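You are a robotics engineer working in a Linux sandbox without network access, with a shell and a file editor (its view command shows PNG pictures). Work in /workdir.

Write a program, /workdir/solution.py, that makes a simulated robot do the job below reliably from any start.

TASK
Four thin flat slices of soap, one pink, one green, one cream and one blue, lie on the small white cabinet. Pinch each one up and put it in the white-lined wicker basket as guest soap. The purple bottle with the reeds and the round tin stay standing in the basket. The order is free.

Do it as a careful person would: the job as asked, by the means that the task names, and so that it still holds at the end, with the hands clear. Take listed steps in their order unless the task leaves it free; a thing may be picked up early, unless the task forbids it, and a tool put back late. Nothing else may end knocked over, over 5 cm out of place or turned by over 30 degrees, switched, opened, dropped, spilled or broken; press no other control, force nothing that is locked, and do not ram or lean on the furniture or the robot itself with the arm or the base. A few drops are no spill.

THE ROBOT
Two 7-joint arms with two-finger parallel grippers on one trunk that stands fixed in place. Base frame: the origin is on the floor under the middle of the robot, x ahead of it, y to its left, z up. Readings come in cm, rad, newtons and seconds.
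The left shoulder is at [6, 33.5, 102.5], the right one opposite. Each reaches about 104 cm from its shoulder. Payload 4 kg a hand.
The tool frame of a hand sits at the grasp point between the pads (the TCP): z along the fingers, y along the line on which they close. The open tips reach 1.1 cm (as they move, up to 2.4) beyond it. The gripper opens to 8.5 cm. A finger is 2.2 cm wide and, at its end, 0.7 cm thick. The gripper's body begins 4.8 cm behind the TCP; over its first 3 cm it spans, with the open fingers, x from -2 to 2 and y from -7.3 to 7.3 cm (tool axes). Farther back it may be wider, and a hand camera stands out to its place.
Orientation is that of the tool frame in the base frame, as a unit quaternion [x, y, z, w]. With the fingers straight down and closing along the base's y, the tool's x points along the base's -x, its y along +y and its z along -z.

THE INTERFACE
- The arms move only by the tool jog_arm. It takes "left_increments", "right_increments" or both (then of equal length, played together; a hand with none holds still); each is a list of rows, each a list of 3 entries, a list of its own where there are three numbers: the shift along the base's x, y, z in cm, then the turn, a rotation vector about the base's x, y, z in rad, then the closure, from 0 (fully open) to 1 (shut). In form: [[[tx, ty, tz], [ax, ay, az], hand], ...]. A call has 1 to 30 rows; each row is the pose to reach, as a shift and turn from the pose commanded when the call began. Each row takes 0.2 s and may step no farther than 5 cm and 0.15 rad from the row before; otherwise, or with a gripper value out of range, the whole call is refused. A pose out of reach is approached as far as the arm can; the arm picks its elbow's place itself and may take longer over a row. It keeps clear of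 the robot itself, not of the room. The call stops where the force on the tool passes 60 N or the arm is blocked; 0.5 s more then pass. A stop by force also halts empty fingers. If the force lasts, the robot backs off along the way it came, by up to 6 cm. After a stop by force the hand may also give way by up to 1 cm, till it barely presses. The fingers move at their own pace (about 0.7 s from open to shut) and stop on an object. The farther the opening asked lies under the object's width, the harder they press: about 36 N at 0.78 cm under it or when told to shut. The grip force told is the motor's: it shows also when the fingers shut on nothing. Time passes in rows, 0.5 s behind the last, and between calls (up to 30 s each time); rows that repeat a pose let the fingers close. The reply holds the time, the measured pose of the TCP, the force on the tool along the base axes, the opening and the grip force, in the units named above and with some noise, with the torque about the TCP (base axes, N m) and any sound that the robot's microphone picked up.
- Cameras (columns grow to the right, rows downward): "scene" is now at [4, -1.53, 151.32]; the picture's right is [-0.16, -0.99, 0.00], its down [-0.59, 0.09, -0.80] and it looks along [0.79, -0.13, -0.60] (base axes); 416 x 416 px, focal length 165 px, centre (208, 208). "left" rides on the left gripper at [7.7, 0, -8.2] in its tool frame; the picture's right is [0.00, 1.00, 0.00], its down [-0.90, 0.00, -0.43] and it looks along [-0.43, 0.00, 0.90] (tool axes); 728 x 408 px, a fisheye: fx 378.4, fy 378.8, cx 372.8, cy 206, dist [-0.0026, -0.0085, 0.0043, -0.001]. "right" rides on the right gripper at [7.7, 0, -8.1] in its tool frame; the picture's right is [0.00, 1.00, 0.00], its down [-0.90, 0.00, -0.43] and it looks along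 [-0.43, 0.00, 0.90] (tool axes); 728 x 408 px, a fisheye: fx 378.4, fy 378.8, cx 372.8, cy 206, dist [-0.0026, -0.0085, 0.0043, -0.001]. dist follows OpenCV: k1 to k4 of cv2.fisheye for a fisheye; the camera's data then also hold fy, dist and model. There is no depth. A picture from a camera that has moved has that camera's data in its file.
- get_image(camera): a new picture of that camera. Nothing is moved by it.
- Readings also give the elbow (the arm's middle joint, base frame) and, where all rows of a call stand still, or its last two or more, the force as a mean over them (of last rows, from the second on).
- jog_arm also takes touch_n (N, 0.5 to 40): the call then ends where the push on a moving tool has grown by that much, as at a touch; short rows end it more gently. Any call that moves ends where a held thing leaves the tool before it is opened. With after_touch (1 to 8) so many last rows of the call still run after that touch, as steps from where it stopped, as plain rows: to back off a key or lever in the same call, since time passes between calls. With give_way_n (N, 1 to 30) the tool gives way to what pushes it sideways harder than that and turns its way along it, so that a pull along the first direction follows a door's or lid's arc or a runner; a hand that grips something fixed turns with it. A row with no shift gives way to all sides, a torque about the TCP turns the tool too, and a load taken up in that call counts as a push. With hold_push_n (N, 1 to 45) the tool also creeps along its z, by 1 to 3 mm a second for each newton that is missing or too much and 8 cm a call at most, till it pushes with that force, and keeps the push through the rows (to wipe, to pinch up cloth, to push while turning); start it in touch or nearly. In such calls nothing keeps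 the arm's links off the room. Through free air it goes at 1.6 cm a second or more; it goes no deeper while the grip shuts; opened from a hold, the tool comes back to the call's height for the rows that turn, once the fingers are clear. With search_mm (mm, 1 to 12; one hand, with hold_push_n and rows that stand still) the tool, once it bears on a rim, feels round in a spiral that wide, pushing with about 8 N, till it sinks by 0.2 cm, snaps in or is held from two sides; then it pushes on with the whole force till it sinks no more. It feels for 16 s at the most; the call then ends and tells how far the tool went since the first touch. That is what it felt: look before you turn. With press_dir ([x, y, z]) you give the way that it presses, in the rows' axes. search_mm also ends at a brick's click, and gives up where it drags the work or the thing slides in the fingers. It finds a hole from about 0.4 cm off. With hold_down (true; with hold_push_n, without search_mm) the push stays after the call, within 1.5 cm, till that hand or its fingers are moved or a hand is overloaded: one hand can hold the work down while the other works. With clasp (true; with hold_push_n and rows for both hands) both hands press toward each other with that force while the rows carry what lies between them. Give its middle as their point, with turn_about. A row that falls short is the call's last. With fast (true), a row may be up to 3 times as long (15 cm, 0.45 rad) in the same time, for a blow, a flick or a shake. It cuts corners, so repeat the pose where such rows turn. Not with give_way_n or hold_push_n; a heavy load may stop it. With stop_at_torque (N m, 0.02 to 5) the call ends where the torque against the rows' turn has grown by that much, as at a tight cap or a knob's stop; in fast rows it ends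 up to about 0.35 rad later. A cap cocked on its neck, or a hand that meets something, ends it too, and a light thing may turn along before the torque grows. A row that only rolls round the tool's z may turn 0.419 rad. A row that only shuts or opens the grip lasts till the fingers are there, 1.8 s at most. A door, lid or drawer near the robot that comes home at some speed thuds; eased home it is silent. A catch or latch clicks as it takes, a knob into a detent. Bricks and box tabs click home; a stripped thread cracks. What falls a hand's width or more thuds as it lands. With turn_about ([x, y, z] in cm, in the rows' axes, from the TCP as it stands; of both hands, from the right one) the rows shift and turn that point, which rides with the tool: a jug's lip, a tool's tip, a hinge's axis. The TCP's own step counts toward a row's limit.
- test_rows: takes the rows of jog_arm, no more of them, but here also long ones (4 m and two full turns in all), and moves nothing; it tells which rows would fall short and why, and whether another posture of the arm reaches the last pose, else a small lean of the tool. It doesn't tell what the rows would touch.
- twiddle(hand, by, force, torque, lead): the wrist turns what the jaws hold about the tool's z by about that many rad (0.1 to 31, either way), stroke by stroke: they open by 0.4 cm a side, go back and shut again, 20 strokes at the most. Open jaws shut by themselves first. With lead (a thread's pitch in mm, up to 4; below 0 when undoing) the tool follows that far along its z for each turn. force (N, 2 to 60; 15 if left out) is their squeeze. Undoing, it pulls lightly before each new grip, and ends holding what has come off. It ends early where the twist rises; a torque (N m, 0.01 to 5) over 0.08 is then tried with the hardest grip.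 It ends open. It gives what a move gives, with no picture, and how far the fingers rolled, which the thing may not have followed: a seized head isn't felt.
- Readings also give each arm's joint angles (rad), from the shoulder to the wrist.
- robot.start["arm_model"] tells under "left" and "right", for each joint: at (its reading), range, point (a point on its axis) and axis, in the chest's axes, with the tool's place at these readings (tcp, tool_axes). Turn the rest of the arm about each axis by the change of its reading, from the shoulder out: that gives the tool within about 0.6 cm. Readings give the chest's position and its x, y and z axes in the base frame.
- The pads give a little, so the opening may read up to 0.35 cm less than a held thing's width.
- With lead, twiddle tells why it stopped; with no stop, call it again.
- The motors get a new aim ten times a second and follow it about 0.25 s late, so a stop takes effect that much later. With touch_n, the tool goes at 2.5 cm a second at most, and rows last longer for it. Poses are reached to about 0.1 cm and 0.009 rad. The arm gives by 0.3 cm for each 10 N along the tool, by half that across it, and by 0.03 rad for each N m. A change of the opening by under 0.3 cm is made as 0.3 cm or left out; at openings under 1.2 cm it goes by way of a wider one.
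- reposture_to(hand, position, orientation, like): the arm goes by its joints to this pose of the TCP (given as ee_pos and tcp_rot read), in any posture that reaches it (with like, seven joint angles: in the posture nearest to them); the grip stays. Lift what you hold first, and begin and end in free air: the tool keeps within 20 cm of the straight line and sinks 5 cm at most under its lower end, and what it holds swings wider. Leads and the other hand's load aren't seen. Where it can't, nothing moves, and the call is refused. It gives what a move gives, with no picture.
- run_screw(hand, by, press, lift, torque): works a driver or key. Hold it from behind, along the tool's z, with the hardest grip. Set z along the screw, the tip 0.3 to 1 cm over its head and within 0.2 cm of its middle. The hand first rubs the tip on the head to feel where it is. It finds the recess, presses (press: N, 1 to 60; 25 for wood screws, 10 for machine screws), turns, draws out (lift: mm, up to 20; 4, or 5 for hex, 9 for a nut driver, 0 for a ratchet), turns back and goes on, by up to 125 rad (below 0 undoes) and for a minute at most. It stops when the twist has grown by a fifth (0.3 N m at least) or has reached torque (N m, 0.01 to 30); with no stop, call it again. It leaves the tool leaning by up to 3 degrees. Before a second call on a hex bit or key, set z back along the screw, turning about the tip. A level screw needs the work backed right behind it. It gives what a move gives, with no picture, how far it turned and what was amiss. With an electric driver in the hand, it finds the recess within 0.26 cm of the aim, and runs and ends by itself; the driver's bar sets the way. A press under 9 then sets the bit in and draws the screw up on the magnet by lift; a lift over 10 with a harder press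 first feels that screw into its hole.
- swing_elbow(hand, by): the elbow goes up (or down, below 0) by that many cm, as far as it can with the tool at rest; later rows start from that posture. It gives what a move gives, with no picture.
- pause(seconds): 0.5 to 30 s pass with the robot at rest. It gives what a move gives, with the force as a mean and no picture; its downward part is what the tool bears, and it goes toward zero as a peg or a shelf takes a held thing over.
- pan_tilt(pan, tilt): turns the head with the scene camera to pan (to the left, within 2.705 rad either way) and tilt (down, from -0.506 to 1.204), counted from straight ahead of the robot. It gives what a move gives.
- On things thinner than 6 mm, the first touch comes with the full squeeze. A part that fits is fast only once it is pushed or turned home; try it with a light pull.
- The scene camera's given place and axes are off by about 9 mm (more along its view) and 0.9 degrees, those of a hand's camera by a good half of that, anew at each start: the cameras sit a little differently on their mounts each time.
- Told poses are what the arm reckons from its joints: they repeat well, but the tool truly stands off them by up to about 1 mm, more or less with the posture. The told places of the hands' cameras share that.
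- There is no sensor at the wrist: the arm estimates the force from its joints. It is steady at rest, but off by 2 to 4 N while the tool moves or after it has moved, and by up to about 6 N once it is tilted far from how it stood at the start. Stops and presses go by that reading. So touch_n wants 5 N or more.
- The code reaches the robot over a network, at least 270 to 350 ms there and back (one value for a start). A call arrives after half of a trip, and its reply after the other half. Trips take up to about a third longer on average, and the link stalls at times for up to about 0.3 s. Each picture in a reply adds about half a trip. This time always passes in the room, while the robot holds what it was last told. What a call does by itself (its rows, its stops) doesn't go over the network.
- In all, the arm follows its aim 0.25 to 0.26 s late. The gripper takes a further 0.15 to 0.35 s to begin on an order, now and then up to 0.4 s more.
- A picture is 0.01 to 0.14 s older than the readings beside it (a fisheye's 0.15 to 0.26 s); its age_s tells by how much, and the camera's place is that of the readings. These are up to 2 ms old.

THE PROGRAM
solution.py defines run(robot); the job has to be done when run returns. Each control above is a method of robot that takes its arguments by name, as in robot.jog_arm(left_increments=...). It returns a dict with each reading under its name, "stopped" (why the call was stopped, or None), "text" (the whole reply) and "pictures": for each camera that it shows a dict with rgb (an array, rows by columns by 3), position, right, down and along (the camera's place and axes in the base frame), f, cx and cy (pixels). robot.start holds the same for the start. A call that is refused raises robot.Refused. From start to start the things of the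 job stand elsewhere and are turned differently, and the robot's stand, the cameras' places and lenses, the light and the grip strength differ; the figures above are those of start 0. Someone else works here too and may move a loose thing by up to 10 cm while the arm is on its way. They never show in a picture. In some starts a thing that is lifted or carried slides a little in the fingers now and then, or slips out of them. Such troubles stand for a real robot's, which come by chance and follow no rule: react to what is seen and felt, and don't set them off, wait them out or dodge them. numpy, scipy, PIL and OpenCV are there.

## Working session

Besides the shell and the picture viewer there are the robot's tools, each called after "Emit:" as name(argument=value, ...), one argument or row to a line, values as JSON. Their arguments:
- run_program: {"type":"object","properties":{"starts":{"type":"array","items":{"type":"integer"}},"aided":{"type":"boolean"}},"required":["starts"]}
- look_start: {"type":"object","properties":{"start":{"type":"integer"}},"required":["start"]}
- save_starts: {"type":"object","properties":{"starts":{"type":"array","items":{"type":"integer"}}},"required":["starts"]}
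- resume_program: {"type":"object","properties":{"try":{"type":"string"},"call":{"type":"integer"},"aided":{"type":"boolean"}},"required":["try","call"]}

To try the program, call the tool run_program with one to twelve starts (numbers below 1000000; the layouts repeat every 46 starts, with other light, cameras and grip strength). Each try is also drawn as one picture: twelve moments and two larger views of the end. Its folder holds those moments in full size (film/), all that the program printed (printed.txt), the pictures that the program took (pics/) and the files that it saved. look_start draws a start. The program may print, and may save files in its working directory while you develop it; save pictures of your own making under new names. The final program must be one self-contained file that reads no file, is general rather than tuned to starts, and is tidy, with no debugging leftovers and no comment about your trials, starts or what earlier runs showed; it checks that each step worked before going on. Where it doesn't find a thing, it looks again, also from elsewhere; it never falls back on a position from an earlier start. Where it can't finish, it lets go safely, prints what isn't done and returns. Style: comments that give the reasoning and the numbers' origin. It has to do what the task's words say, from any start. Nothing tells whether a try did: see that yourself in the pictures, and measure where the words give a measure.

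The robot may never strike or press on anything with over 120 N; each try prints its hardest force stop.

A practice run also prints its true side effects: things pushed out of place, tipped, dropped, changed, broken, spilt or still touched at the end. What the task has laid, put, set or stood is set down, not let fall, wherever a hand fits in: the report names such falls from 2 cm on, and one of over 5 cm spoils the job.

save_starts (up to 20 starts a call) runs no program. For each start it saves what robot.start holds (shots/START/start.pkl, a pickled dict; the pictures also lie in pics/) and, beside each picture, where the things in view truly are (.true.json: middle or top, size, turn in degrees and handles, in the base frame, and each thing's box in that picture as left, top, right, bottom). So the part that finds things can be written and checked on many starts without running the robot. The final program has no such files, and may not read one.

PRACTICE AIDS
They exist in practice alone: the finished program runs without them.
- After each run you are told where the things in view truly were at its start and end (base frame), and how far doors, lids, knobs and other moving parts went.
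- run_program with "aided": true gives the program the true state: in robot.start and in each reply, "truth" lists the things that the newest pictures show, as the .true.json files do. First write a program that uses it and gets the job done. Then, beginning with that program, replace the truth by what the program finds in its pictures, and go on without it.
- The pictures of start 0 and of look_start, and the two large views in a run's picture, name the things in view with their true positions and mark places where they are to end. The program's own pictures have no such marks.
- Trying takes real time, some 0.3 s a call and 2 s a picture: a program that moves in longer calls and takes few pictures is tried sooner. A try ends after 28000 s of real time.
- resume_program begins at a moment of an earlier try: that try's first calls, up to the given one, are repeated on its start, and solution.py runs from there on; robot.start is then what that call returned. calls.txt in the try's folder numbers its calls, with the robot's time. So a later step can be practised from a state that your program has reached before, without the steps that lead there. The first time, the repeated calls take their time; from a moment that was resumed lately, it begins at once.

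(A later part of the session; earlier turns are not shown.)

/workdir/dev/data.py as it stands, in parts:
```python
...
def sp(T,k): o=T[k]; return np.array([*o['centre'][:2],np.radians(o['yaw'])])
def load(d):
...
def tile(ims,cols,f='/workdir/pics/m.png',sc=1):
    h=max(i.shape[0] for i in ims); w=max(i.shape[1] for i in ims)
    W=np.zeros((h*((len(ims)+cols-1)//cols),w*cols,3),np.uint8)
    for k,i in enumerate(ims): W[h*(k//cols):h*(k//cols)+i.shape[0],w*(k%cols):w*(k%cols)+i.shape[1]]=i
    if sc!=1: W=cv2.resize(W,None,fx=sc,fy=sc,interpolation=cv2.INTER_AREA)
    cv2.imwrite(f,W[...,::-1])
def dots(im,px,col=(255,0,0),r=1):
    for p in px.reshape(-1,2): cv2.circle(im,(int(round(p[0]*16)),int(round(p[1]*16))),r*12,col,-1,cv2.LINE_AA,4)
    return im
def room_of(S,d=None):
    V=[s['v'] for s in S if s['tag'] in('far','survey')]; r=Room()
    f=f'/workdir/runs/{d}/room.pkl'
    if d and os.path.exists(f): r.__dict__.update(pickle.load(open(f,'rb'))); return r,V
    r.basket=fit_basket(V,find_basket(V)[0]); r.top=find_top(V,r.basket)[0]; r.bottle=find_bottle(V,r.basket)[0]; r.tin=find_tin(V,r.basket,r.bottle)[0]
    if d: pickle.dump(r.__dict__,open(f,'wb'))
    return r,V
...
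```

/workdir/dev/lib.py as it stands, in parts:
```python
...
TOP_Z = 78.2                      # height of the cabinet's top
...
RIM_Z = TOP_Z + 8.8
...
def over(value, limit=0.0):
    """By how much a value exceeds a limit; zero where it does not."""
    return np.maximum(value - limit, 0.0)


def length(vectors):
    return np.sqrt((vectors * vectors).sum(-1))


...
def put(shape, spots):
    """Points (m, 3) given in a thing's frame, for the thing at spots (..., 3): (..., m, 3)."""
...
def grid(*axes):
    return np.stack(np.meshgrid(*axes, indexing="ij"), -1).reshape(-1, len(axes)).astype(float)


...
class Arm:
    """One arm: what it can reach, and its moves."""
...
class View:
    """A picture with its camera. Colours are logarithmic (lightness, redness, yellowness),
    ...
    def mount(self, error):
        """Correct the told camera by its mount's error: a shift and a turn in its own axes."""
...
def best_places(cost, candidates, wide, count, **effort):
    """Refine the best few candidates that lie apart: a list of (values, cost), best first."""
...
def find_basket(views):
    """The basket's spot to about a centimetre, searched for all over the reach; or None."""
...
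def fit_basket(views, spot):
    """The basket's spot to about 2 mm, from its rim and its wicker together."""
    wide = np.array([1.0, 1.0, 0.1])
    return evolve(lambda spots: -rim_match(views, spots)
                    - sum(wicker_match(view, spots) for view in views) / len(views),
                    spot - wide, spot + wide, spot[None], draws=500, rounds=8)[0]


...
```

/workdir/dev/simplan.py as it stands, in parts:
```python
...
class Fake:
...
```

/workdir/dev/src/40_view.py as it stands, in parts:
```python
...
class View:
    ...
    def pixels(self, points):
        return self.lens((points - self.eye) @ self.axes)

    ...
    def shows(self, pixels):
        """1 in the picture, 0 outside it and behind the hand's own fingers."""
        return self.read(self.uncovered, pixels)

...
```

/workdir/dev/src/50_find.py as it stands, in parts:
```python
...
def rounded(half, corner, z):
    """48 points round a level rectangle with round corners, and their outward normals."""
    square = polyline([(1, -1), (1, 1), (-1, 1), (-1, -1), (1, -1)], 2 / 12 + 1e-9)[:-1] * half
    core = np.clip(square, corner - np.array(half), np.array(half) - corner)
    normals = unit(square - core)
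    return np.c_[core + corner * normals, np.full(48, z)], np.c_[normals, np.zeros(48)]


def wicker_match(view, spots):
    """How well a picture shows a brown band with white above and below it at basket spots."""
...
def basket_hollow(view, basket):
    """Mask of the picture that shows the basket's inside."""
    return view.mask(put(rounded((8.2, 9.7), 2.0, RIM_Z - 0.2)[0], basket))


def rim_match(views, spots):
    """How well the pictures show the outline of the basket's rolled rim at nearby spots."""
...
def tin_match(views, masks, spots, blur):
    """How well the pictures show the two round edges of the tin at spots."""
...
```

View /workdir/pics/m.png

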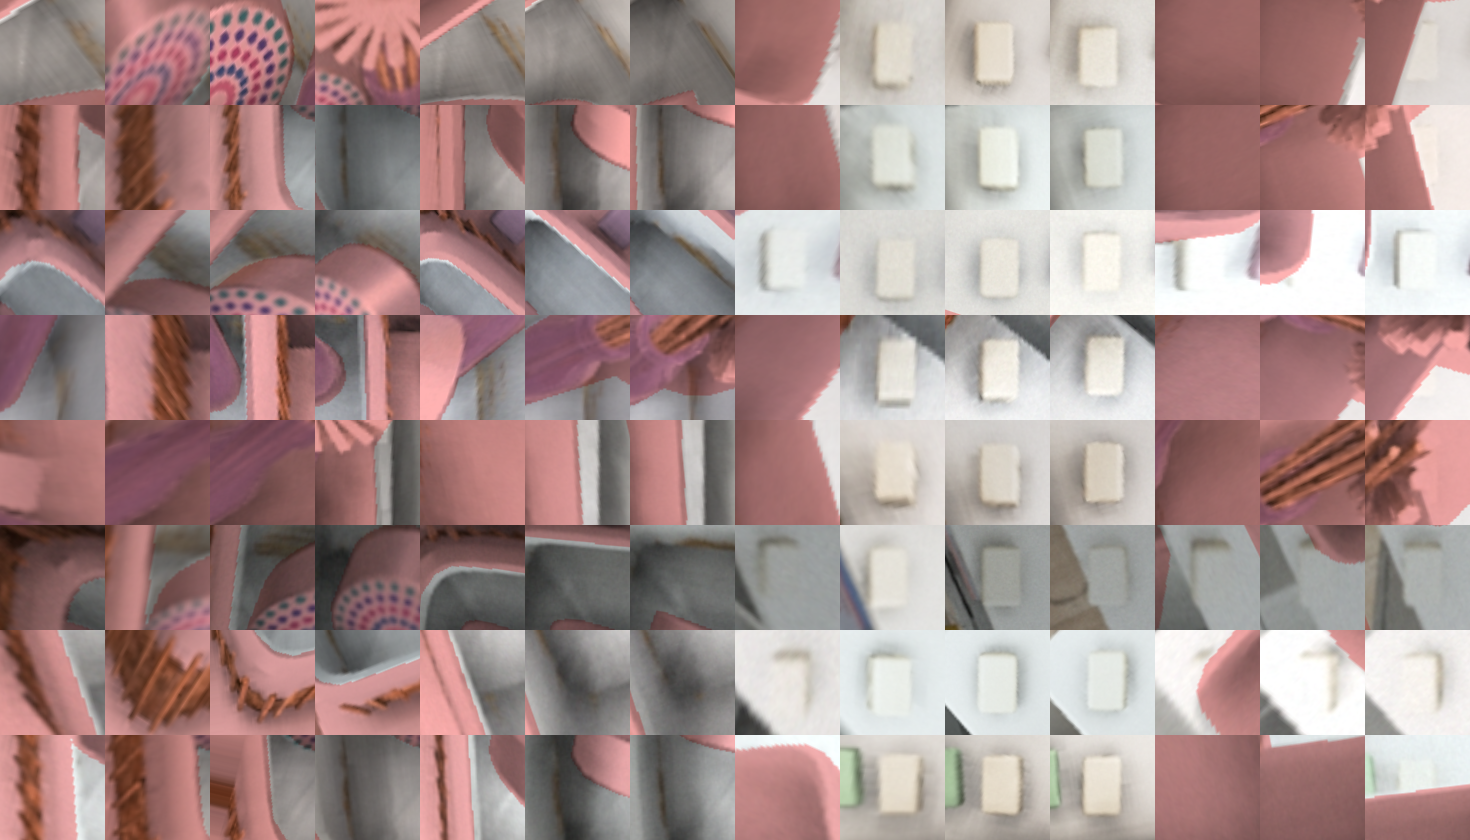

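```bash
cd /workdir/dev && python3 - <<'E'
from simplan import *
for n in range(34):
    rb=Fake(n); s=rb.start
    a,b=[Arm(rb,h) for h in('left','right')]
    print(n,a.pose,np.array(s['left_joint angles']),b.pose,np.array(s['head pan, tilt']))
print(rb.start['arm_model']['left']['range'])
E
cat ../runs/010_start0/jog.txt | cut -c1-200 | head -40
```

```text
0 [ 41.67  19.42 116.33  -0.    -0.     0.  ] [ 0.08  0.19 -0.36  1.29  0.07  1.68  2.71] [ 40.17 -21.95 117.54   0.    -0.     0.  ] [-0.16  0.64]
1 [ 43.47  14.98 111.92   0.    -0.     0.  ] [ 0.13  0.27 -0.43  1.33  0.11  1.56  2.59] [ 41.46 -20.14 113.65   0.    -0.     0.  ] [-0.12  0.8 ]
2 [ 44.31  11.8  108.69   0.    -0.    -0.  ] [ 0.2   0.34 -0.44  1.35  0.14  1.49  2.51] [ 41.94 -18.64 111.41   0.    -0.    -0.  ] [-0.23  0.59]
3 [ 41.91  19.29 115.98   0.    -0.     0.  ] [ 0.08  0.19 -0.36  1.3   0.07  1.67  2.71] [ 40.77 -21.37 110.62   0.    -0.     0.  ] [0.1  0.69]
4 [ 34.91  13.82 116.97   0.    -0.     0.  ] [ 0.45  0.09 -0.14  1.38  0.01  1.68  2.55] [ 42.03 -18.91 109.88   0.    -0.     0.  ] [0.22 0.83]
5 [ 33.56  16.88 119.01  -0.    -0.    -0.  ] [ 0.65  0.02  0.13  1.38 -0.    1.74  2.62] [ 43.49 -14.54 112.82   0.    -0.    -0.  ] [0.16 0.87]
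6 [ 43.47  15.33 112.33   0.    -0.     0.  ] [ 0.02  0.29 -0.59  1.32  0.16  1.58  2.55] [ 44.05 -13.77 111.74   0.    -0.     0.  ] [0.12 0.65]
7 [ 35.98  11.16 118.67   0.    -0.     0.  ] [ 0.59  0.14 -0.05  1.25  0.01  1.75  2.51] [ 39.4  -24.08 110.43   0.    -0.     0.  ] [0.12 0.6 ]
8 [ 36.54   9.55 118.12   0.    -0.     0.  ] [ 0.6   0.18 -0.07  1.23  0.01  1.74  2.48] [ 40.58 -21.98 116.83   0.    -0.     0.  ] [0.15 0.72]
9 [ 44.86   9.85 108.88   0.     0.     0.  ] [ 0.27  0.37 -0.4   1.3   0.14  1.51  2.48] [ 41.67 -19.71 114.43   0.    -0.     0.  ] [-0.04  0.67]
10 [ 34.25  15.43 116.66   0.    -0.     0.  ] [ 0.22  0.06 -0.36  1.42  0.02  1.67  2.57] [ 41.62 -19.87 111.77   0.    -0.     0.  ] [0.13 0.81]
11 [ 43.43  15.04 108.39  -0.    -0.    -0.  ] [-0.2   0.39 -0.97  1.42  0.32  1.49  2.39] [ 38.58 -24.7  115.65   0.     0.     0.  ] [-0.29  0.83]
12 [ 43.09  16.19 109.71   0.    -0.     0.  ] [-0.24  0.36 -0.97  1.42  0.29  1.52  2.43] [ 39.53 -23.79 110.46  -0.    -0.    -0.  ] [-0.19  0.84]
13 [ 36.18  10.76 114.81   0.    -0.     0.  ] [ 0.61  0.15 -0.04  1.37  0.01  1.62  2.5 ] [ 40.66 -21.24 114.87  -0.     0.     0.  ] [-0.02  0.72]
14 [ 43.51  15.23 113.3    0.    -0.     0.  ] [ 0.04  0.29 -0.58  1.29  0.16  1.61  2.55] [ 39.79 -23.17 115.2    0.    -0.     0.  ] [-0.14  0.75]
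15 [ 41.59  19.93 115.31   0.    -0.     0.  ] [-0.23  0.22 -0.76  1.33  0.15  1.65  2.63] [ 36.02 -11.48 114.55   0.    -0.     0.  ] [0.15 0.66]
16 [ 43.74  14.4  113.89   0.    -0.    -0.  ] [ 0.15  0.28 -0.44  1.25  0.12  1.63  2.58] [ 35.8  -12.3  119.04   0.    -0.     0.  ] [0.24 0.76]
17 [ 36.18  10.08 114.91  -0.    -0.    -0.  ] [ 0.53  0.15 -0.13  1.36  0.02  1.63  2.48] [ 42.6  -17.64 111.4    0.    -0.     0.  ] [0.25 0.66]
18 [ 41.78  19.73 116.2    0.    -0.     0.  ] [-0.36  0.28 -1.    1.28  0.24  1.7   2.54] [ 40.96 -20.75 113.32   0.     0.     0.  ] [0.16 0.7 ]
19 [ 44.21  13.17 111.75   0.    -0.     0.  ] [ 0.14  0.32 -0.49  1.29  0.15  1.57  2.53] [ 34.42 -15.4  117.4    0.    -0.     0.  ] [-0.04  0.64]
20 [ 43.58  14.12 108.58  -0.     0.     0.  ] [ 0.03  0.32 -0.61  1.41  0.18  1.48  2.5 ] [ 37.56 -26.54 118.92   0.    -0.     0.  ] [-0.06  0.84]
21 [ 35.67  11.84 115.54   0.    -0.     0.  ] [ 0.53  0.12 -0.1   1.38  0.01  1.64  2.52] [ 35.02 -14.18 117.72   0.    -0.     0.  ] [0.05 0.7 ]
22 [ 42.24  18.35 108.79   0.    -0.     0.  ] [-0.41  0.37 -1.13  1.49  0.33  1.49  2.42] [ 41.54 -19.98 108.19   0.    -0.     0.  ] [-0.15  0.74]
23 [ 42.33  17.75 113.72  -0.    -0.     0.  ] [ 0.08  0.22 -0.41  1.34  0.08  1.6   2.66] [ 33.68 -16.7  118.2    0.    -0.     0.  ] [0.08 0.76]
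24 [ 44.14  12.76 111.09   0.    -0.     0.  ] [ 0.13  0.33 -0.51  1.3   0.16  1.55  2.52] [ 39.72 -23.51 117.06   0.    -0.    -0.  ] [0.11 0.89]
25 [ 30.63  45.06 118.7    0.    -0.     6.28] [-1.05 -0.09 -0.52  1.48 -0.04  1.74 -2.61] [ 45.3    7.49 106.08   0.    -0.     0.  ] [0.69 0.77]
26 [ 35.36  12.73 117.24   0.    -0.     0.  ] [ 0.57  0.11 -0.03  1.34  0.    1.69  2.54] [ 41.76 -19.42 109.75   0.    -0.    -0.  ] [-0.11  0.84]
27 [ 44.47  12.3  111.91   0.    -0.     0.  ] [ 0.21  0.33 -0.42  1.26  0.13  1.58  2.53] [ 34.94 -14.09 115.77   0.    -0.     0.  ] [0.04 0.77]
28 [ 35.01  13.67 118.69   0.    -0.     0.  ] [ 0.57  0.09 -0.01  1.31  0.    1.74  2.56] [ 33.03 -18.14 118.24   0.    -0.     0.  ] [-0.09  0.5 ]
29 [ 43.95  13.94 108.49   0.     0.    -0.  ] [-0.01  0.34 -0.69  1.4   0.21  1.48  2.47] [ 42.51 -17.92 114.53   0.    -0.     0.  ] [-0.18  0.55]
30 [ 36.47   9.22 113.64   0.    -0.     0.  ] [ 0.65  0.18 -0.01  1.37  0.    1.59  2.48] [ 47.97 -25.3  108.17  -0.    -0.    -0.  ] [-0.33  0.95]
31 [ 42.42  17.73 115.74   0.    -0.     0.  ] [ 0.04  0.23 -0.48  1.27  0.1   1.67  2.65] [ 40.2  -22.44 111.65   0.    -0.     0.  ] [-0.19  0.62]
32 [ 41.52  19.53 111.73   0.    -0.     0.  ] [-0.53  0.43 -1.36  1.43  0.42  1.61  2.34] [ 35.01 -13.63 119.02   0.    -0.     0.  ] [0.02 0.61]
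33 [ 35.34  11.75 118.13   0.     0.     0.  ] [ 0.61  0.13 -0.    1.28 -0.    1.73  2.53] [ 39.74 -23.4  113.94   0.    -0.     0.  ] [0.1  0.69]
[[-3.05433, 3.05433], [-2.19911, 2.19911], [-3.05433, 3.05433], [0.03491, 2.53073], [-3.05433, 3.05433], [-2.04204, 2.04204], [-3.05433, 3.05433]]
right 18 t 4.8 to [ 38.22 -33.99 114.02  -0.09  -0.23  -1.77] miss 0.01 0.004 [-0.89 -0.19 -0.74  1.7  -0.07  1.34  1.52] model 1.72 [1.35 1.27] 
right 18 t 9.4 to [ 36.27 -46.03 110.49  -0.19  -0.46  -3.53] miss 0.03 0.006 [-1.34 -0.39 -0.55  2.02 -0.44  1.01  0.54] model 2.04 [0.91 0.  ] 
left 17 t 13.7 to [ 43.93  19.51 112.38  -0.21  -0.38   1.49] miss 0.06 0.005 [-0.   -0.08 -0.24  1.77 -0.14  1.03  1.46] model 1.78 [1.03 1.4 ] 
left 17 t 17.9 to [ 46.19  19.61 108.43  -0.41  -0.75   2.97] miss 0.04 0.010 [-0.02 -0.18 -0.1   2.26 -0.96  0.41  0.86] model 2.26 [0.36 0.74] 
left 14 t 22.6 to [ 36.32  46.68 110.49   0.2   -0.46   3.55] miss 0.09 0.005 [-0.63 -0.31 -0.13  2.03 -0.1   0.92  0.13] model 2.04 [0.91 0.  ] 
right 18 t 27.1 to [ 42.82 -29.95 110.05   0.    -0.49  -1.7 ] miss 0.02 0.008 [-0.77 -0.24 -0.66  1.95 -0.24  0.91  1.62] model 1.97 [0.89 1.25] 
right 18 t 31.7 to [ 49.35 -13.84 109.6    0.2   -0.51   0.14] miss 0.04 0.007 [-0.33  0.07 -0.81  1.8   0.14  0.76  2.75] model 1.81 [0.75 2.8 ] 
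right 18 t 37.8 to [ 42.8  -29.92 110.04   0.    -0.49  -1.69] miss 0.05 0.004 [-0.77 -0.25 -0.66  1.96 -0.25  0.91  1.64] model 1.97 [0.88 1.26] 
right 18 t 42.3 to [ 36.27 -46.03 110.49  -0.19  -0.46  -3.53] miss 0.06 0.005 [-1.33 -0.38 -0.54  2.02 -0.45  1.02  0.54] model 2.04 [0.91 0.  ] 
left 14 t 46.2 to [ 46.3   17.27 103.04   0.24  -0.62   3.36] miss 0.12 0.004 [-1.33 -0.45 -1.67  1.98  0.06  0.63 -0.72] model 2.00 [ 0.9  -1.52] 
left 14 t 50.1 to [ 56.3  -12.09  95.52   0.28  -0.79   3.16] miss 0.05 0.007 [-1.68 -1.05 -2.09  1.14 -0.09  0.93 -0.89] model 1.15 [ 1.17 -1.5 ] 
left 14 t 54.5 to [ 46.3   17.29 103.01   0.24  -0.62   3.36] miss 0.08 0.006 [-1.33 -0.41 -1.71  1.99  0.14  0.63 -0.8 ] model 2.00 [ 0.89 -1.51] 
left 14 t 58.3 to [ 36.32  46.68 110.49   0.2   -0.46   3.55] miss 0.07 0.005 [-0.55 -0.31 -0.07  2.04 -0.07  0.91  0.09] model 2.04 [0.91 0.  ] 
right 21 t 63.4 to [ 64.43 -11.08 105.93   0.22  -0.33  -3.17] miss 0.02 0.010 [-2.35 -0.66 -2.1   1.22 -0.83  1.25  0.17] model 1.23 [ 1.03 -0.3 ] 
right 21 t 69.1 to [ 36.27 -46.03 110.49  -0.19  -0.46  -3.53] miss 0.07 0.007 [-1.27 -0.37 -0.51  2.02 -0.42  1.    0.52] model 2.04 [0.91 0.  ] 
left 18 t 74.0 to [57.15 18.95 95.85 -0.44 -0.73  3.17] miss 0.12 0.006 [-0.06  0.34 -0.16  2.21 -2.12  0.35  1.92] model 2.22 [0.4  1.87] 
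left 11 t 78.8 to [ 64.39  16.85 105.6   -0.28  -0.33   3.17] miss 0.06 0.007 [ 0.27  0.45  0.19  1.33 -0.39  1.03 -0.  ] model 1.33 [ 1.   -0.09] 
left 6 t 81.7 to [ 61.43   7.7  107.53  -0.18  -0.41   3.12] miss 0.10 0.003 [ 0.59  0.41  0.25  1.35 -0.13  0.95 -0.31] model 1.34 [ 0.94 -0.43] 
left 17 t 92.9 to [ 64.98 -12.82  85.67  -0.05  -0.1    2.47] miss 0.05 0.006 [ 0.68  1.23  0.08  0.35 -0.06  1.45  0.02] model 0.28 [ 1.49 -0.  ] 
left 7 t 95.7 to [ 65.39 -13.04  81.3   -0.05  -0.1    2.47] miss 0.12 0.005 [ 0.68  1.27  0.08  0.39 -0.06  1.36  0.02] model 0.33 [ 1.4 -0. ] 
left 12 t 99.2 to [ 65.41 -12.94  80.02  -0.06  -0.1    2.47] miss 0.60 0.004 [ 0.68  1.28  0.07  0.39 -0.06  1.36  0.02] model 0.38 [ 1.35 -0.  ] 
left 3 t 100.7 to [ 65.4  -12.95  80.82  -0.06  -0.1    2.47] miss 0.04 0.004 [ 0.68  1.28  0.07  0.39 -0.06  1.36  0.02] model 0.35 [ 1.38 -0.  ] 
left 3 t 103.8 to [ 65.43 -12.96  80.8   -0.06  -0.1    2.47] miss 0.05 0.010 [ 0.68  1.29  0.08  0.37 -0.05  1.38  0.02] model 0.37 [ 1.37 -0.  ] 
left 7 t 106.7 to [ 64.98 -12.82  85.67  -0.05  -0.1    2.47] miss 0.08 0.006 [ 0.68  1.25  0.07  0.29 -0.06  1.49  0.02] model 0.28 [ 1.49 -0.  ] 
left 19 t 113.0 to [75.05  9.84 92.25 -0.1  -0.48  1.36] miss 0.09 0.002 [ 0.28  0.79 -0.14  1.19  0.28  0.69  1.25] model 1.20 [0.68 1.34] 
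left 12 t 116.8 to [75.05  9.84 83.15 -0.1  -0.48  1.36] miss 0.07 0.002 [ 0.3   0.9  -0.1   1.29  0.31  0.49  1.19] model 1.29 [0.48 1.29] 
left 24 t 121.9 to [75.    9.79 80.74 -0.1  -0.48  1.36] miss 0.98 0.002 [ 0.31  0.92 -0.09  1.3   0.32  0.46  1.18] model 1.30 [0.43 1.26] 
left 3 t 123.4 to [74.98  9.79 81.8  -0.1  -0.48  1.36] miss 0.01 0.002 [ 0.31  0.92 -0.09  1.3   0.32  0.46  1.18] model 1.30 [0.45 1.28] 
left 3 t 125.3 to [74.98  9.78 81.79 -0.1  -0.48  1.36] miss 0.04 0.008 [ 0.3   0.92 -0.1   1.3   0.32  0.46  1.19] model 1.30 [0.45 1.27] 
left 13 t 128.8 to [75.05  9.84 92.25 -0.1  -0.48  1.36] miss 0.04 0.004 [ 0.28  0.79 -0.15  1.19  0.3   0.69  1.24] model 1.20 [0.68 1.34] 
left 3 t 132.2 to [75.07  9.86 92.23 -0.09 -0.48  1.36] miss 0.04 0.002 [ 0.28  0.79 -0.15  1.19  0.3   0.69  1.24] model 1.20 [0.68 1.33] 
left 18 t 141.2 to [ 72.45 -15.38  85.34  -0.02  -0.48  -0.04] miss 0.08 0.004 [ 0.68  1.25 -0.32  0.44  0.66  1.14  2.28] model 0.43 [1.11 2.34] 
left 7 t 144.0 to [ 74.28 -15.47  81.39  -0.02  -0.48  -0.04] miss 0.06 0.003 [ 0.68  1.36 -0.32  0.31  0.65  1.14  2.32] model 0.29 [1.13 2.37] 
left 12 t 147.7 to [ 74.3  -15.42  80.19  -0.02  -0.47  -0.05] miss 0.54 0.004 [ 0.68  1.37 -0.31  0.31  0.65  1.13  2.32] model 0.31 [1.11 2.37] 
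left 3 t 149.2 to [ 74.34 -15.46  80.93  -0.02  -0.48  -0.04] miss 0.04 0.003 [ 0.68  1.36 -0.31  0.32  0.65  1.13  2.31] model 0.28 [1.13 2.37] 
left 3 t 151.8 to [ 74.32 -15.46  80.89  -0.02  -0.48  -0.05] miss 0.00 0.000 [ 0.68  1.36 -0.31  0.32  0.65  1.13  2.31] model 0.30 [1.12 2.37] 
left 8 t 155.0 to [ 72.45 -15.38  85.34  -0.02  -0.48  -0.04] miss 0.05 0.003 [ 0.68  1.24 -0.31  0.46  0.65  1.13  2.27] model 0.43 [1.11 2.34] 
left 23 t 162.2 to [66.14 -2.43 93.77 -0.09 -0.35  2.4 ] miss 0.06 0.010 [0.58 0.78 0.   1.1  0.14 0.93 0.09] model 1.10 [0.92 0.08] 
left 22 t 167.6 to [73.23 10.36 92.59 -0.08 -0.1   4.55] miss 0.08 0.005 [ 0.4   1.02  0.38  0.6  -0.39  1.44 -1.6 ] model 0.60 [ 1.4  -1.72] 
left 12 t 171.4 to [73.23 10.36 83.49 -0.08 -0.1   4.55] miss 0.04 0.003 [ 0.42  1.07  0.36  0.79 -0.4   1.2  -1.55] model 0.77 [ 1.17 -1.71] 
```

```bash
cd /workdir/dev && ls src && grep -n "def edge" -A8 src/40_view.py | head -14 && grep -n "weakest" src/50_find.py && python3 - <<'E'
from data import *
# how well does a single close picture tell whether the basket is still in place?
rng=np.random.default_rng(0)
for d in ('009_start5','010_start0','010_start2','010_start31'):
    S=load(d); r,V=room_of(S,d)
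    for s in S:
        if s['tag'].split()[0] in('hover','over','check'):
            v=s['v']; out=[]
            mid=put(rounded((8.45,10.15),2.25,RIM_Z)[0],r.basket); seen=v.shows(v.pixels(mid)).sum()
            mask=[v.uncovered*basket_hollow(v,r.basket)]
            for dist in (0,1,3,8):
                a=rng.uniform(0,6.28,60); sh=np.c_[np.cos(a),np.sin(a),0*a]*(dist if dist else rng.uniform(0,.35,(60,1)))
                out.append('%.2f/%.2f/%.2f'%(rim_match([v],r.basket+sh).max(),tin_match([v],mask,r.tin+sh,1.2).max(),wicker_match(v,r.basket+sh).max()))
            print(d[4:],s['cam'][0],s['tag'].ljust(12),'seen %2d'%seen,*out)
E
```

```text
10_head.py
20_model.py
30_plan.py
40_view.py
50_find.py
3:def edges(spacing, *lines):
4-    """Pairs of near points (m, 2, 3) along polylines: a place on an edge and its direction."""
5-    pairs = []
6-    for line in lines:
7-        points = polyline(line, spacing)
8-        middles = (points[1:] + points[:-1]) / 2
9-        pairs.append(np.stack([middles, middles + 0.05 * unit(np.diff(points, axis=0))], 1))
10-    return np.vstack(pairs)
11-
--
86:    def edge(self, pairs, blur=1.2, step=0.08):
87-        """The step in colour across edges, with a length of 0 to 1 for how sharp it is. Smooth
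88-        shading, whose step grows with the blur, gives 0. The length saturates, so that one harsh
89-        edge cannot outweigh many faint ones."""
216:        # the cabinet has such sides too, but not all round, so the weakest side counts half.
218:        weakest = ((edge + 0.2) / (visible @ sides + 0.5)).min(1)
219:        outline = np.sqrt(weakest * edge.sum(1) / (visible.sum(1) + 3))
start5 l hover pink   seen 14 0.68/0.25/0.81 0.61/0.24/0.93 0.54/0.24/0.68 0.42/0.36/0.49
start5 l hover pink   seen 14 0.66/0.25/0.79 0.60/0.25/0.89 0.54/0.20/0.69 0.40/0.38/0.47
start5 l over pink    seen 23 0.65/0.69/0.06 0.35/0.35/0.03 0.36/0.24/0.03 0.33/0.27/0.00
start5 l check pink   seen 39 0.61/0.58/0.00 0.34/0.28/0.00 0.39/0.25/0.00 0.35/0.36/0.00
start5 l hover cream  seen  8 0.37/0.47/0.77 0.56/0.45/0.81 0.49/0.48/0.71 0.37/0.49/0.59
start5 l over cream   seen 21 0.65/0.71/-0.04 0.39/0.35/-0.03 0.33/0.22/-0.01 0.34/0.33/0.00
start5 l check cream  seen 39 0.60/0.66/0.00 0.39/0.31/0.00 0.41/0.28/0.00 0.32/0.36/0.00
start5 l hover blue   seen  0 0.09/0.00/0.27 0.19/0.00/0.34 0.28/0.02/0.23 0.40/0.02/0.13
start5 l hover blue   seen  0 0.10/0.00/0.27 0.18/0.00/0.39 0.25/0.00/0.23 0.37/0.00/0.06
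start5 l over blue    seen 22 0.64/0.62/-0.01 0.47/0.38/-0.02 0.43/0.22/-0.01 0.26/0.39/0.00
start5 l check blue   seen 38 0.54/0.62/0.00 0.39/0.29/0.00 0.40/0.26/0.00 0.28/0.30/0.00
start5 l hover green  seen  8 0.58/0.15/0.36 0.53/0.21/0.39 0.21/0.25/0.31 0.23/0.18/0.24
start5 l over green   seen 24 0.64/0.70/0.00 0.64/0.47/0.00 0.55/0.38/0.00 0.33/0.44/0.00
start5 l check green  seen 39 0.55/0.62/0.00 0.32/0.33/0.00 0.32/0.30/0.00 0.41/0.31/0.00
start0 l hover green  seen  5 0.56/0.45/0.63 0.60/0.50/0.60 0.55/0.72/0.56 0.49/0.60/0.39
start0 l over green   seen 16 0.49/0.68/0.00 0.27/0.49/0.00 0.29/0.41/0.00 0.31/0.40/0.00
start0 l hover pink   seen  7 0.36/0.00/0.57 0.42/0.00/0.54 0.33/0.00/0.49 0.30/0.20/0.52
start0 l over pink    seen 25 0.63/0.55/-0.04 0.32/0.27/-0.03 0.33/0.28/-0.01 0.26/0.25/0.00
start0 l check pink   seen 28 0.73/0.76/0.00 0.51/0.31/0.00 0.33/0.29/0.00 0.29/0.51/0.00
start0 l hover blue   seen  0 0.00/0.09/0.34 0.07/0.02/0.31 0.29/0.05/0.35 0.30/0.07/0.01
start0 l over blue    seen 27 0.62/0.72/-0.00 0.34/0.27/-0.03 0.38/0.22/0.01 0.47/0.32/0.00
start0 l check blue   seen 27 0.75/0.75/0.00 0.46/0.31/0.00 0.49/0.30/0.00 0.26/0.42/0.00
start0 l hover cream  seen 16 0.73/0.69/0.56 0.52/0.43/0.57 0.34/0.44/0.48 0.39/0.58/0.06
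start0 l over cream   seen 22 0.64/0.58/-0.04 0.39/0.34/0.00 0.41/0.30/-0.01 0.29/0.35/0.00
start0 l check cream  seen 28 0.72/0.78/0.00 0.53/0.33/0.00 0.49/0.36/0.00 0.30/0.53/0.00
start2 l hover green  seen  9 0.30/0.73/-0.04 0.38/0.64/-0.02 0.42/0.68/0.25 0.44/0.66/0.16
start2 l over green   seen 18 0.25/0.64/0.00 0.43/0.41/0.00 0.42/0.38/0.00 0.22/0.28/0.00
start2 l check green  seen 27 0.53/0.73/0.00 0.33/0.39/0.00 0.35/0.23/0.00 0.33/0.40/0.00
start2 l hover blue   seen 13 0.43/0.05/0.32 0.48/0.11/0.46 0.54/0.28/0.47 0.70/0.25/0.14
start2 l over blue    seen 32 0.39/0.70/-0.09 0.39/0.34/-0.08 0.39/0.27/0.06 0.31/0.31/0.05
start2 l check blue   seen 26 0.43/0.78/0.00 0.43/0.36/0.00 0.38/0.27/0.00 0.26/0.23/0.00
start2 r hover pink   seen 20 0.38/0.25/-0.03 0.34/0.33/0.51 0.58/0.57/0.84 0.33/0.29/0.42
start2 r over pink    seen  2 0.03/0.00/-0.15 0.14/0.00/0.21 0.45/0.00/0.19 0.34/0.00/0.03
start2 l hover pink   seen 15 0.24/0.70/-0.34 0.28/0.60/0.33 0.50/0.70/0.61 0.42/0.51/0.42
start2 l over pink    seen 26 0.34/0.76/-0.10 0.31/0.26/-0.08 0.35/0.25/0.11 0.33/0.31/0.04
start2 l check pink   seen 26 0.39/0.77/0.00 0.34/0.38/0.00 0.36/0.27/0.00 0.34/0.28/0.00
start2 r hover cream  seen 24 0.37/0.67/-0.16 0.53/0.59/0.10 0.31/0.64/0.58 0.48/0.61/0.27
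start2 r over cream   seen  4 0.13/0.33/-0.14 0.16/0.35/0.35 0.59/0.25/0.31 0.40/0.21/0.12
start2 l hover cream  seen 15 0.16/0.77/-0.26 0.50/0.66/0.41 0.54/0.70/0.59 0.45/0.54/0.30
start2 l over cream   seen 14 0.44/0.59/0.00 0.43/0.48/0.00 0.45/0.37/0.00 0.30/0.41/0.00
start2 l check cream  seen 27 0.55/0.73/0.00 0.42/0.37/0.00 0.38/0.26/0.00 0.42/0.28/0.00
start31 l hover blue   seen 17 0.61/0.73/0.09 0.43/0.30/0.12 0.35/0.29/-0.01 0.23/0.26/0.06
start31 l over blue    seen 15 0.49/0.66/0.00 0.38/0.48/0.00 0.46/0.44/0.00 0.46/0.43/0.00
start31 l check blue   seen 25 0.74/0.61/0.00 0.48/0.34/0.00 0.45/0.30/0.00 0.35/0.28/0.00
start31 r hover pink   seen 11 0.56/0.62/0.72 0.55/0.55/0.74 0.60/0.56/0.74 0.56/0.54/0.43
start31 r over pink    seen  7 0.57/0.00/0.29 0.59/0.00/0.33 0.62/0.00/0.35 0.41/0.00/0.44
start31 l hover pink   seen  3 0.50/0.32/0.44 0.43/0.48/0.55 0.50/0.54/0.46 0.43/0.50/0.28
start31 l over pink    seen 16 0.56/0.65/0.00 0.44/0.40/0.00 0.39/0.41/0.00 0.41/0.32/0.00
start31 l check pink   seen 28 0.78/0.62/0.00 0.51/0.31/0.00 0.38/0.28/0.00 0.42/0.54/0.00
start31 r hover cream  seen 15 0.51/0.00/0.44 0.40/0.00/0.42 0.37/0.14/0.17 0.27/0.27/0.14
start31 r over cream   seen  8 0.65/0.68/0.50 0.42/0.55/0.43 0.40/0.44/0.33 0.39/0.36/0.26
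start31 l hover cream  seen  8 0.54/0.68/0.49 0.42/0.64/0.34 0.47/0.57/0.34 0.41/0.52/0.21
start31 l over cream   seen 16 0.59/0.58/0.00 0.42/0.49/0.00 0.32/0.41/0.00 0.34/0.28/0.00
start31 l check cream  seen 28 0.77/0.63/0.00 0.50/0.36/0.00 0.45/0.35/0.00 0.44/0.38/0.00
start31 r hover green  seen 19 0.61/0.57/0.21 0.42/0.53/0.23 0.51/0.58/0.19 0.45/0.54/0.17
start31 r over green   seen  0 0.00/0.00/0.17 0.00/0.00/0.20 0.22/0.00/0.14 0.30/0.00/0.05
start31 l hover green  seen  4 0.50/0.44/0.45 0.43/0.62/0.56 0.41/0.65/0.47 0.45/0.52/0.28
start31 l over green   seen 24 0.69/0.59/0.01 0.38/0.39/-0.01 0.38/0.27/-0.01 0.28/0.31/0.03
start31 l check green  seen 24 0.69/0.71/0.00 0.48/0.35/0.00 0.47/0.30/0.00 0.27/0.38/0.00
```

```bash
cd /workdir/dev && python3 - <<'E'
from data import *
ims=[]
for d,tags in (('010_start2',['hover pink','over green','survey']),('010_start31',['hover pink','over green','survey'])):
    S=load(d); r,V=room_of(S,d); print(pickle.load(open(f'/workdir/runs/{d}/mount.pkl','rb')))
    for t in tags:
        s=[s for s in S if s['tag']==t][-1 if t!='survey' else 2]; v=s['v']; im=v.picture['rgb'].copy()
        dots(im,v.pixels(put(rounded((8.45,10.15),2.25,RIM_Z)[0],r.basket)),(255,0,0),2)
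        dots(im,v.pixels(put(rounded((7.8,9.3),1.5,TOP_Z)[0],r.basket)),(0,255,0),2)
        ims.append(im)
tile(ims,3,sc=.72)
E
```

```text
{'left': array([ 0.13, -0.23, -0.07, -0.  ,  0.  ,  0.  ]), 'right': array([ 0.07, -0.29, -0.61,  0.  , -0.  , -0.  ])}
{'left': array([-0.09, -0.14,  0.92,  0.  , -0.  , -0.  ]), 'right': array([ 0.04,  0.11,  0.25, -0.  , -0.  , -0.01])}
```

View /workdir/pics/m.png

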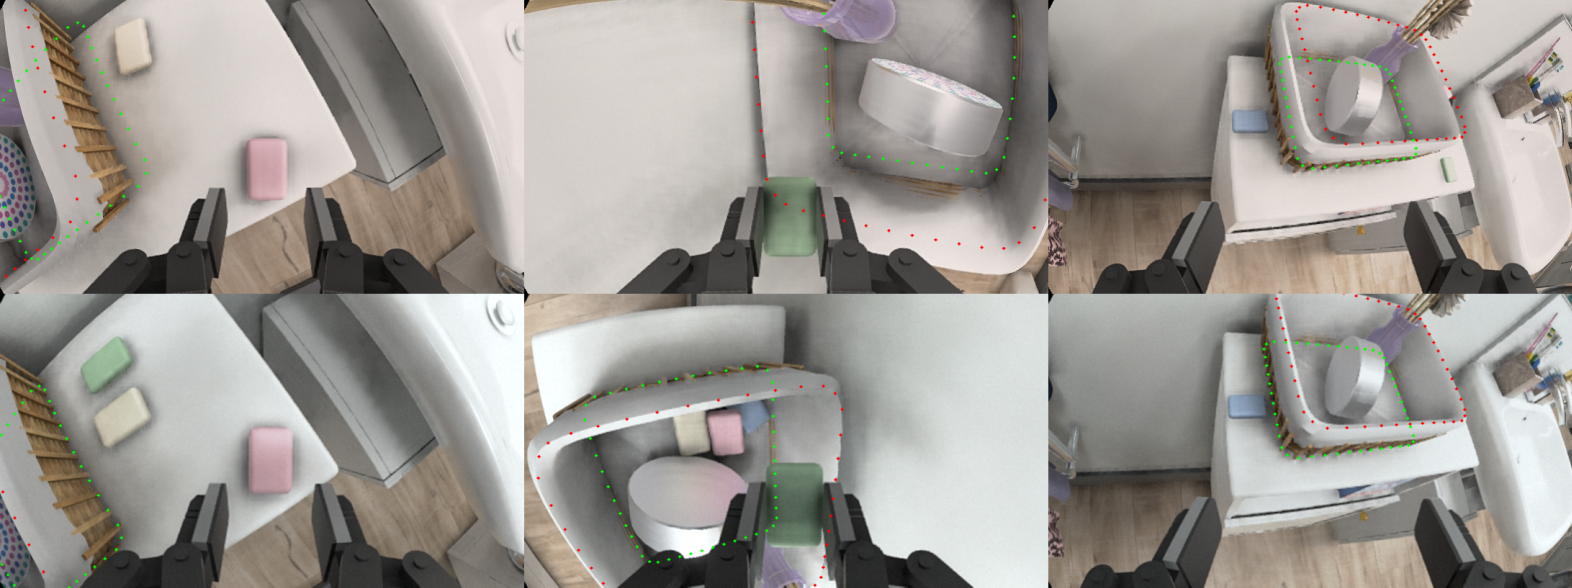

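```bash
cd /workdir/dev && cat > t3.py <<'E'
from data import *
import sys
for d in sys.argv[1:]:
    S=load(d); T=[s for s in S if s['tag']=='survey'][-1]['truth']; V=[s['v'] for s in S if s['tag'] in('far','survey')]
    out=[]
    for W in (V[:2],V,V[2:],V[4:]):
        b,sc=find_basket(W); f=fit_basket(W,b); out.append('%.1f %s %s %.2f|'%(sc,(b-sp(T,'basket')),(f-sp(T,'basket')),rim_match(W,f[None])[0]))
    print(d[4:],*out)
E
(python3 t3.py 008_start{0,2,5,9,10,25} > /tmp/a.txt &  python3 t3.py 008_start{28,31} 009_start5 010_start{0,2,31} > /tmp/b.txt; wait); cat /tmp/a.txt /tmp/b.txt | tr -s ' '
```

```text
start0 1.8 [ 0.04 -0.16 -0.02] [0.02 0.04 0. ] 0.72| 2.9 [-0.01 0.03 -0.01] [-0. 0.17 -0. ] 0.69| 0.7 [-12.66 47.07 0.47] [-13.18 47.53 0.51] 0.54| 0.3 [-6.33 -5.84 0.15] [-6.24 -5.79 0.17] 0.25|
start2 2.1 [ 0.14 -0.12 -0.01] [ 0.2 -0.12 -0. ] 0.78| 2.9 [ 0.14 -0.14 -0.01] [ 0.35 -0.04 -0.01] 0.67| 0.6 [-1.7 -0.3 -0.02] [-1.33 -0.04 -0.03] 0.43| 0.4 [ 5.34 -71.19 -1.02] [ 5.89 -70.83 -1.06] 0.62|
start5 1.2 [-0.09 -0.34 -0.01] [-0.2 -0.26 -0.02] 0.52| 1.7 [-0.05 -0.33 -0.01] [-0.05 -0.01 -0. ] 0.52| 0.4 [-15.49 48.06 0.36] [-16.21 47.22 0.26] 0.53| 0.3 [ 8.58 -71.46 -0.84] [ 8.85 -72.45 -0.94] 0.43|
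start9 2.5 [ 0.08 -0.33 -0.02] [ 0.04 -0.15 -0.04] 0.66| 3.1 [ 0.14 -0.07 -0.04] [ 0.12 -0.05 -0.02] 0.57| 0.2 [-0.46 -1.47 0.26] [-0.59 -0.66 0.17] 0.32| 0.1 [ 6.3 -71.1 -0.88] [ 6.92 -72.1 -0.97] 0.48|
start10 2.4 [ 0.29 -0.32 -0.04] [ 0.19 -0.19 -0.02] 0.66| 2.8 [ 0.2 -0.23 -0.01] [-0.03 -0.05 -0. ] 0.70| 0.4 [-20.51 40.84 0.39] [-19.88 41.38 0.29] 0.40| 0.4 [ 14.86 -77.67 -0.86] [ 14.19 -77.28 -0.93] 0.26|
start25 1.7 [-0.21 -0.04 -0.01] [-0.23 -0.13 -0.02] 0.74| 1.9 [-0.07 0.13 -0.01] [ 0.04 0.04 -0.01] 0.56| 0.5 [-46.88 9.52 1.12] [-45.88 10.2 1.03] 0.43| 0.1 [-58.06 10.81 0.86] [-57.87 11.52 0.76] 0.36|
start28 2.3 [ 0.23 -0.15 -0.01] [ 0.28 -0.18 -0.01] 0.78| 3.0 [ 0.32 -0.06 -0.01] [ 0.17 -0.13 -0.01] 0.64| 0.7 [ 0.38 -0.03 -0.01] [ 0.08 0.16 -0.01] 0.64| 0.2 [-0.77 -0.21 0.06] [ 0.1 0.13 -0.01] 0.64|
start31 1.3 [ 0.05 -0.16 -0.03] [ 0.01 -0.15 -0.03] 0.53| 2.2 [ 0.04 -0.22 -0.01] [-0.03 -0.05 -0.01] 0.61| 0.9 [ 0.04 -0.22 -0.01] [-0.04 -0.04 -0.01] 0.66| 0.3 [ 6.03 -74.83 -1.05] [ 7.02 -73.84 -0.96] 0.59|
start5 1.3 [-0.05 -0.23 -0.04] [ 0.01 -0.12 -0.03] 0.52| 1.6 [ 0.02 0. -0.02] [ 0.04 0.07 -0.01] 0.58| 0.4 [-28.34 40.69 -0.14] [-29.34 39.72 -0.04] 0.31| 0.3 [ 8.06 -76.68 -0.82] [ 7.12 -76.18 -0.91] 0.52|
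start0 1.8 [ 0.08 -0.11 -0.02] [ 0.02 0.06 -0.01] 0.73| 2.6 [ 0.08 -0.08 -0.02] [ 0.03 0.16 -0. ] 0.67| 0.5 [-26.85 37.4 0.43] [-27.12 37.08 0.49] 0.30| 0.3 [ 13.02 -78.65 -0.99] [ 13.89 -79.21 -0.89] 0.62|
start2 1.5 [ 0.19 -0.1 -0.01] [ 0.19 -0.05 -0. ] 0.76| 1.1 [ 0.3 -2.5 0. ] [ 0.43 -1.86 0. ] 0.44| 0.5 [-4.3 -0.3 -0.03] [-3.48 -0.23 0.02] 0.45| 0.2 [ 5.65 -66.84 -0.91] [ 4.92 -66.27 -0.97] 0.62|
start31 2.0 [ 0.08 -0.37 -0.03] [ 0.16 -0.5 -0.03] 0.50| 3.0 [ 0.06 -0.21 -0.02] [ 0.08 -0.01 -0.01] 0.51| 1.1 [ 0.12 -0.2 -0. ] [ 0.49 0.01 -0.01] 0.61| 0.2 [ 8.94 -66.92 -0.77] [ 7.94 -66.92 -0.87] 0.58|
```

```bash
cd /workdir/dev && cat > t4.py <<'E'
from simplan import *
import glob
def truth(n):
    for f in sorted(glob.glob(f'/workdir/shots/{n}/pics/*.true.json')):
        for o in json.load(open(f))['things']:
            if o['name']=='wicker basket' and 'centre' in o: return np.array([*o['centre'][:2],np.radians(o['yaw'])])
for n in map(int,sys.argv[1:]):
    s=Fake(n).start; V=[View(s['pictures']['scene'])]+[View(s['pictures'][h],8.5) for h in('left','right')]
    spots = grid(np.arange(0, 110, 2.0), np.arange(-110, 110, 3.0), np.linspace(-0.6, 0.6, 5))
    spots = spots[abs(length(spots[:, :2]) - 80) < 35]; spots[:, 2] += np.arctan2(spots[:, 1], spots[:, 0])
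    F=best_places(lambda spots: -sum(over(wicker_match(view, spots)) for view in V), spots, (3, 4, 0.25), 8, draws=200, rounds=8)
    b=F[0][0]; T=truth(n); fs=[-c for p,c in F if length(p[:2]-b[:2])>20]
    print(n,b,'err',None if T is None else b-T,'%.2f'%-F[0][1],np.array([wicker_match(v,b[None])[0] for v in V]),'false %.2f'%(max(fs) if fs else 0))
E
(python3 t4.py $(seq 0 16) > /tmp/a.txt &  python3 t4.py $(seq 17 33) > /tmp/b.txt; wait); cat /tmp/a.txt /tmp/b.txt | tr -s ' '
```

```text
0 [71.18 3.91 0.02] err None 2.04 [0.78 0.48 0.77] false 0.42
1 [71.88 -1.18 0.04] err [ 1.28 -0.68 -0.01] 1.43 [0.61 0.44 0.38] false 0.42
2 [87.34 4.59 0.03] err None 2.42 [0.35 1.39 0.68] false 0.00
3 [85.89 3.87 0.04] err None 2.22 [0.94 1.08 0.2 ] false 0.42
4 [84.87 5.35 0.06] err None 1.81 [0.5 1.04 0.26] false 0.41
5 [80.78 8.68 -0.01] err None 2.13 [0.68 1.12 0.33] false 0.45
6 [76.44 9.75 0.07] err None 1.65 [-0.93 1.14 0.52] false 0.13
7 [80.83 4.73 0.01] err None 2.05 [0.64 1.32 0.08] false 0.42
8 [75.7 4.34 0.01] err None 1.94 [0.61 0.87 0.46] false 0.32
9 [82.5 -1.3 0.04] err None 2.01 [0.46 0.94 0.61] false 0.00
10 [61.19 8.81 0.05] err None 2.26 [0.7 0.7 0.86] false 0.46
11 [69.54 -0.9 0.03] err [-1.26 -0.4 -0.02] 1.13 [ 0.76 -0.57 0.36] false 0.06
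12 [82.83 4.24 0.06] err None 1.58 [0.6 0.78 0.19] false 0.07
13 [81.88 4.4 0.05] err None 1.65 [-0.22 1.21 0.44] false 0.25
14 [81.23 -1.26 -0.01] err None 1.22 [0.45 0.49 0.27] false 0.40
15 [81.12 9.29 0.13] err None 1.69 [-0.46 0.92 0.78] false 0.45
16 [81.41 9.85 0.06] err None 3.01 [1.13 1.26 0.62] false 0.19
17 [82.35 4.12 -0.04] err None 1.80 [-0.12 1.32 0.48] false 0.33
18 [81.44 4.03 -0.03] err None 1.68 [0.83 0.49 0.37] false 0.32
19 [80.87 4.26 0.04] err None 2.15 [-0.42 1.26 0.9 ] false 0.20
20 [83.7 -1.79 0.05] err None 1.43 [ 1.43 -0.65 -0.25] false 0.00
21 [81.44 9.6 0. ] err None 2.26 [0.27 1.4 0.6 ] false 0.33
22 [86.86 4.45 -0. ] err None 2.52 [1.18 1.12 0.21] false 0.00
23 [76.76 4.64 0.08] err None 1.31 [ 0.71 0.59 -0.27] false 0.43
24 [76.05 -0.89 -0.01] err None 1.20 [-0.89 0.79 0.42] false 0.30
25 [57.66 63.45 0.83] err None 2.15 [0.73 0.75 0.67] false 0.00
26 [76.94 4.13 0.01] err None 2.01 [0.72 0.98 0.31] false 0.37
27 [85.85 4.68 0.03] err None 2.42 [-0.34 1.32 1.1 ] false 0.00
28 [84. 3.7 0.03] err None 2.27 [-0.61 1.33 0.94] false 0.28
29 [86.42 4.16 0.03] err None 2.05 [0.26 1.17 0.61] false 0.00
30 [70.18 -0.88 0.04] err None 2.16 [0.74 0.6 0.82] false 0.28
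31 [85.53 3.49 0.01] err None 2.44 [0.95 1. 0.49] false 0.00
32 [81.38 9.88 0.03] err None 2.76 [0.96 1.21 0.59] false 0.30
33 [78.15 0.05 0.07] err None 2.03 [0.87 0.86 0.31] false 0.32
```

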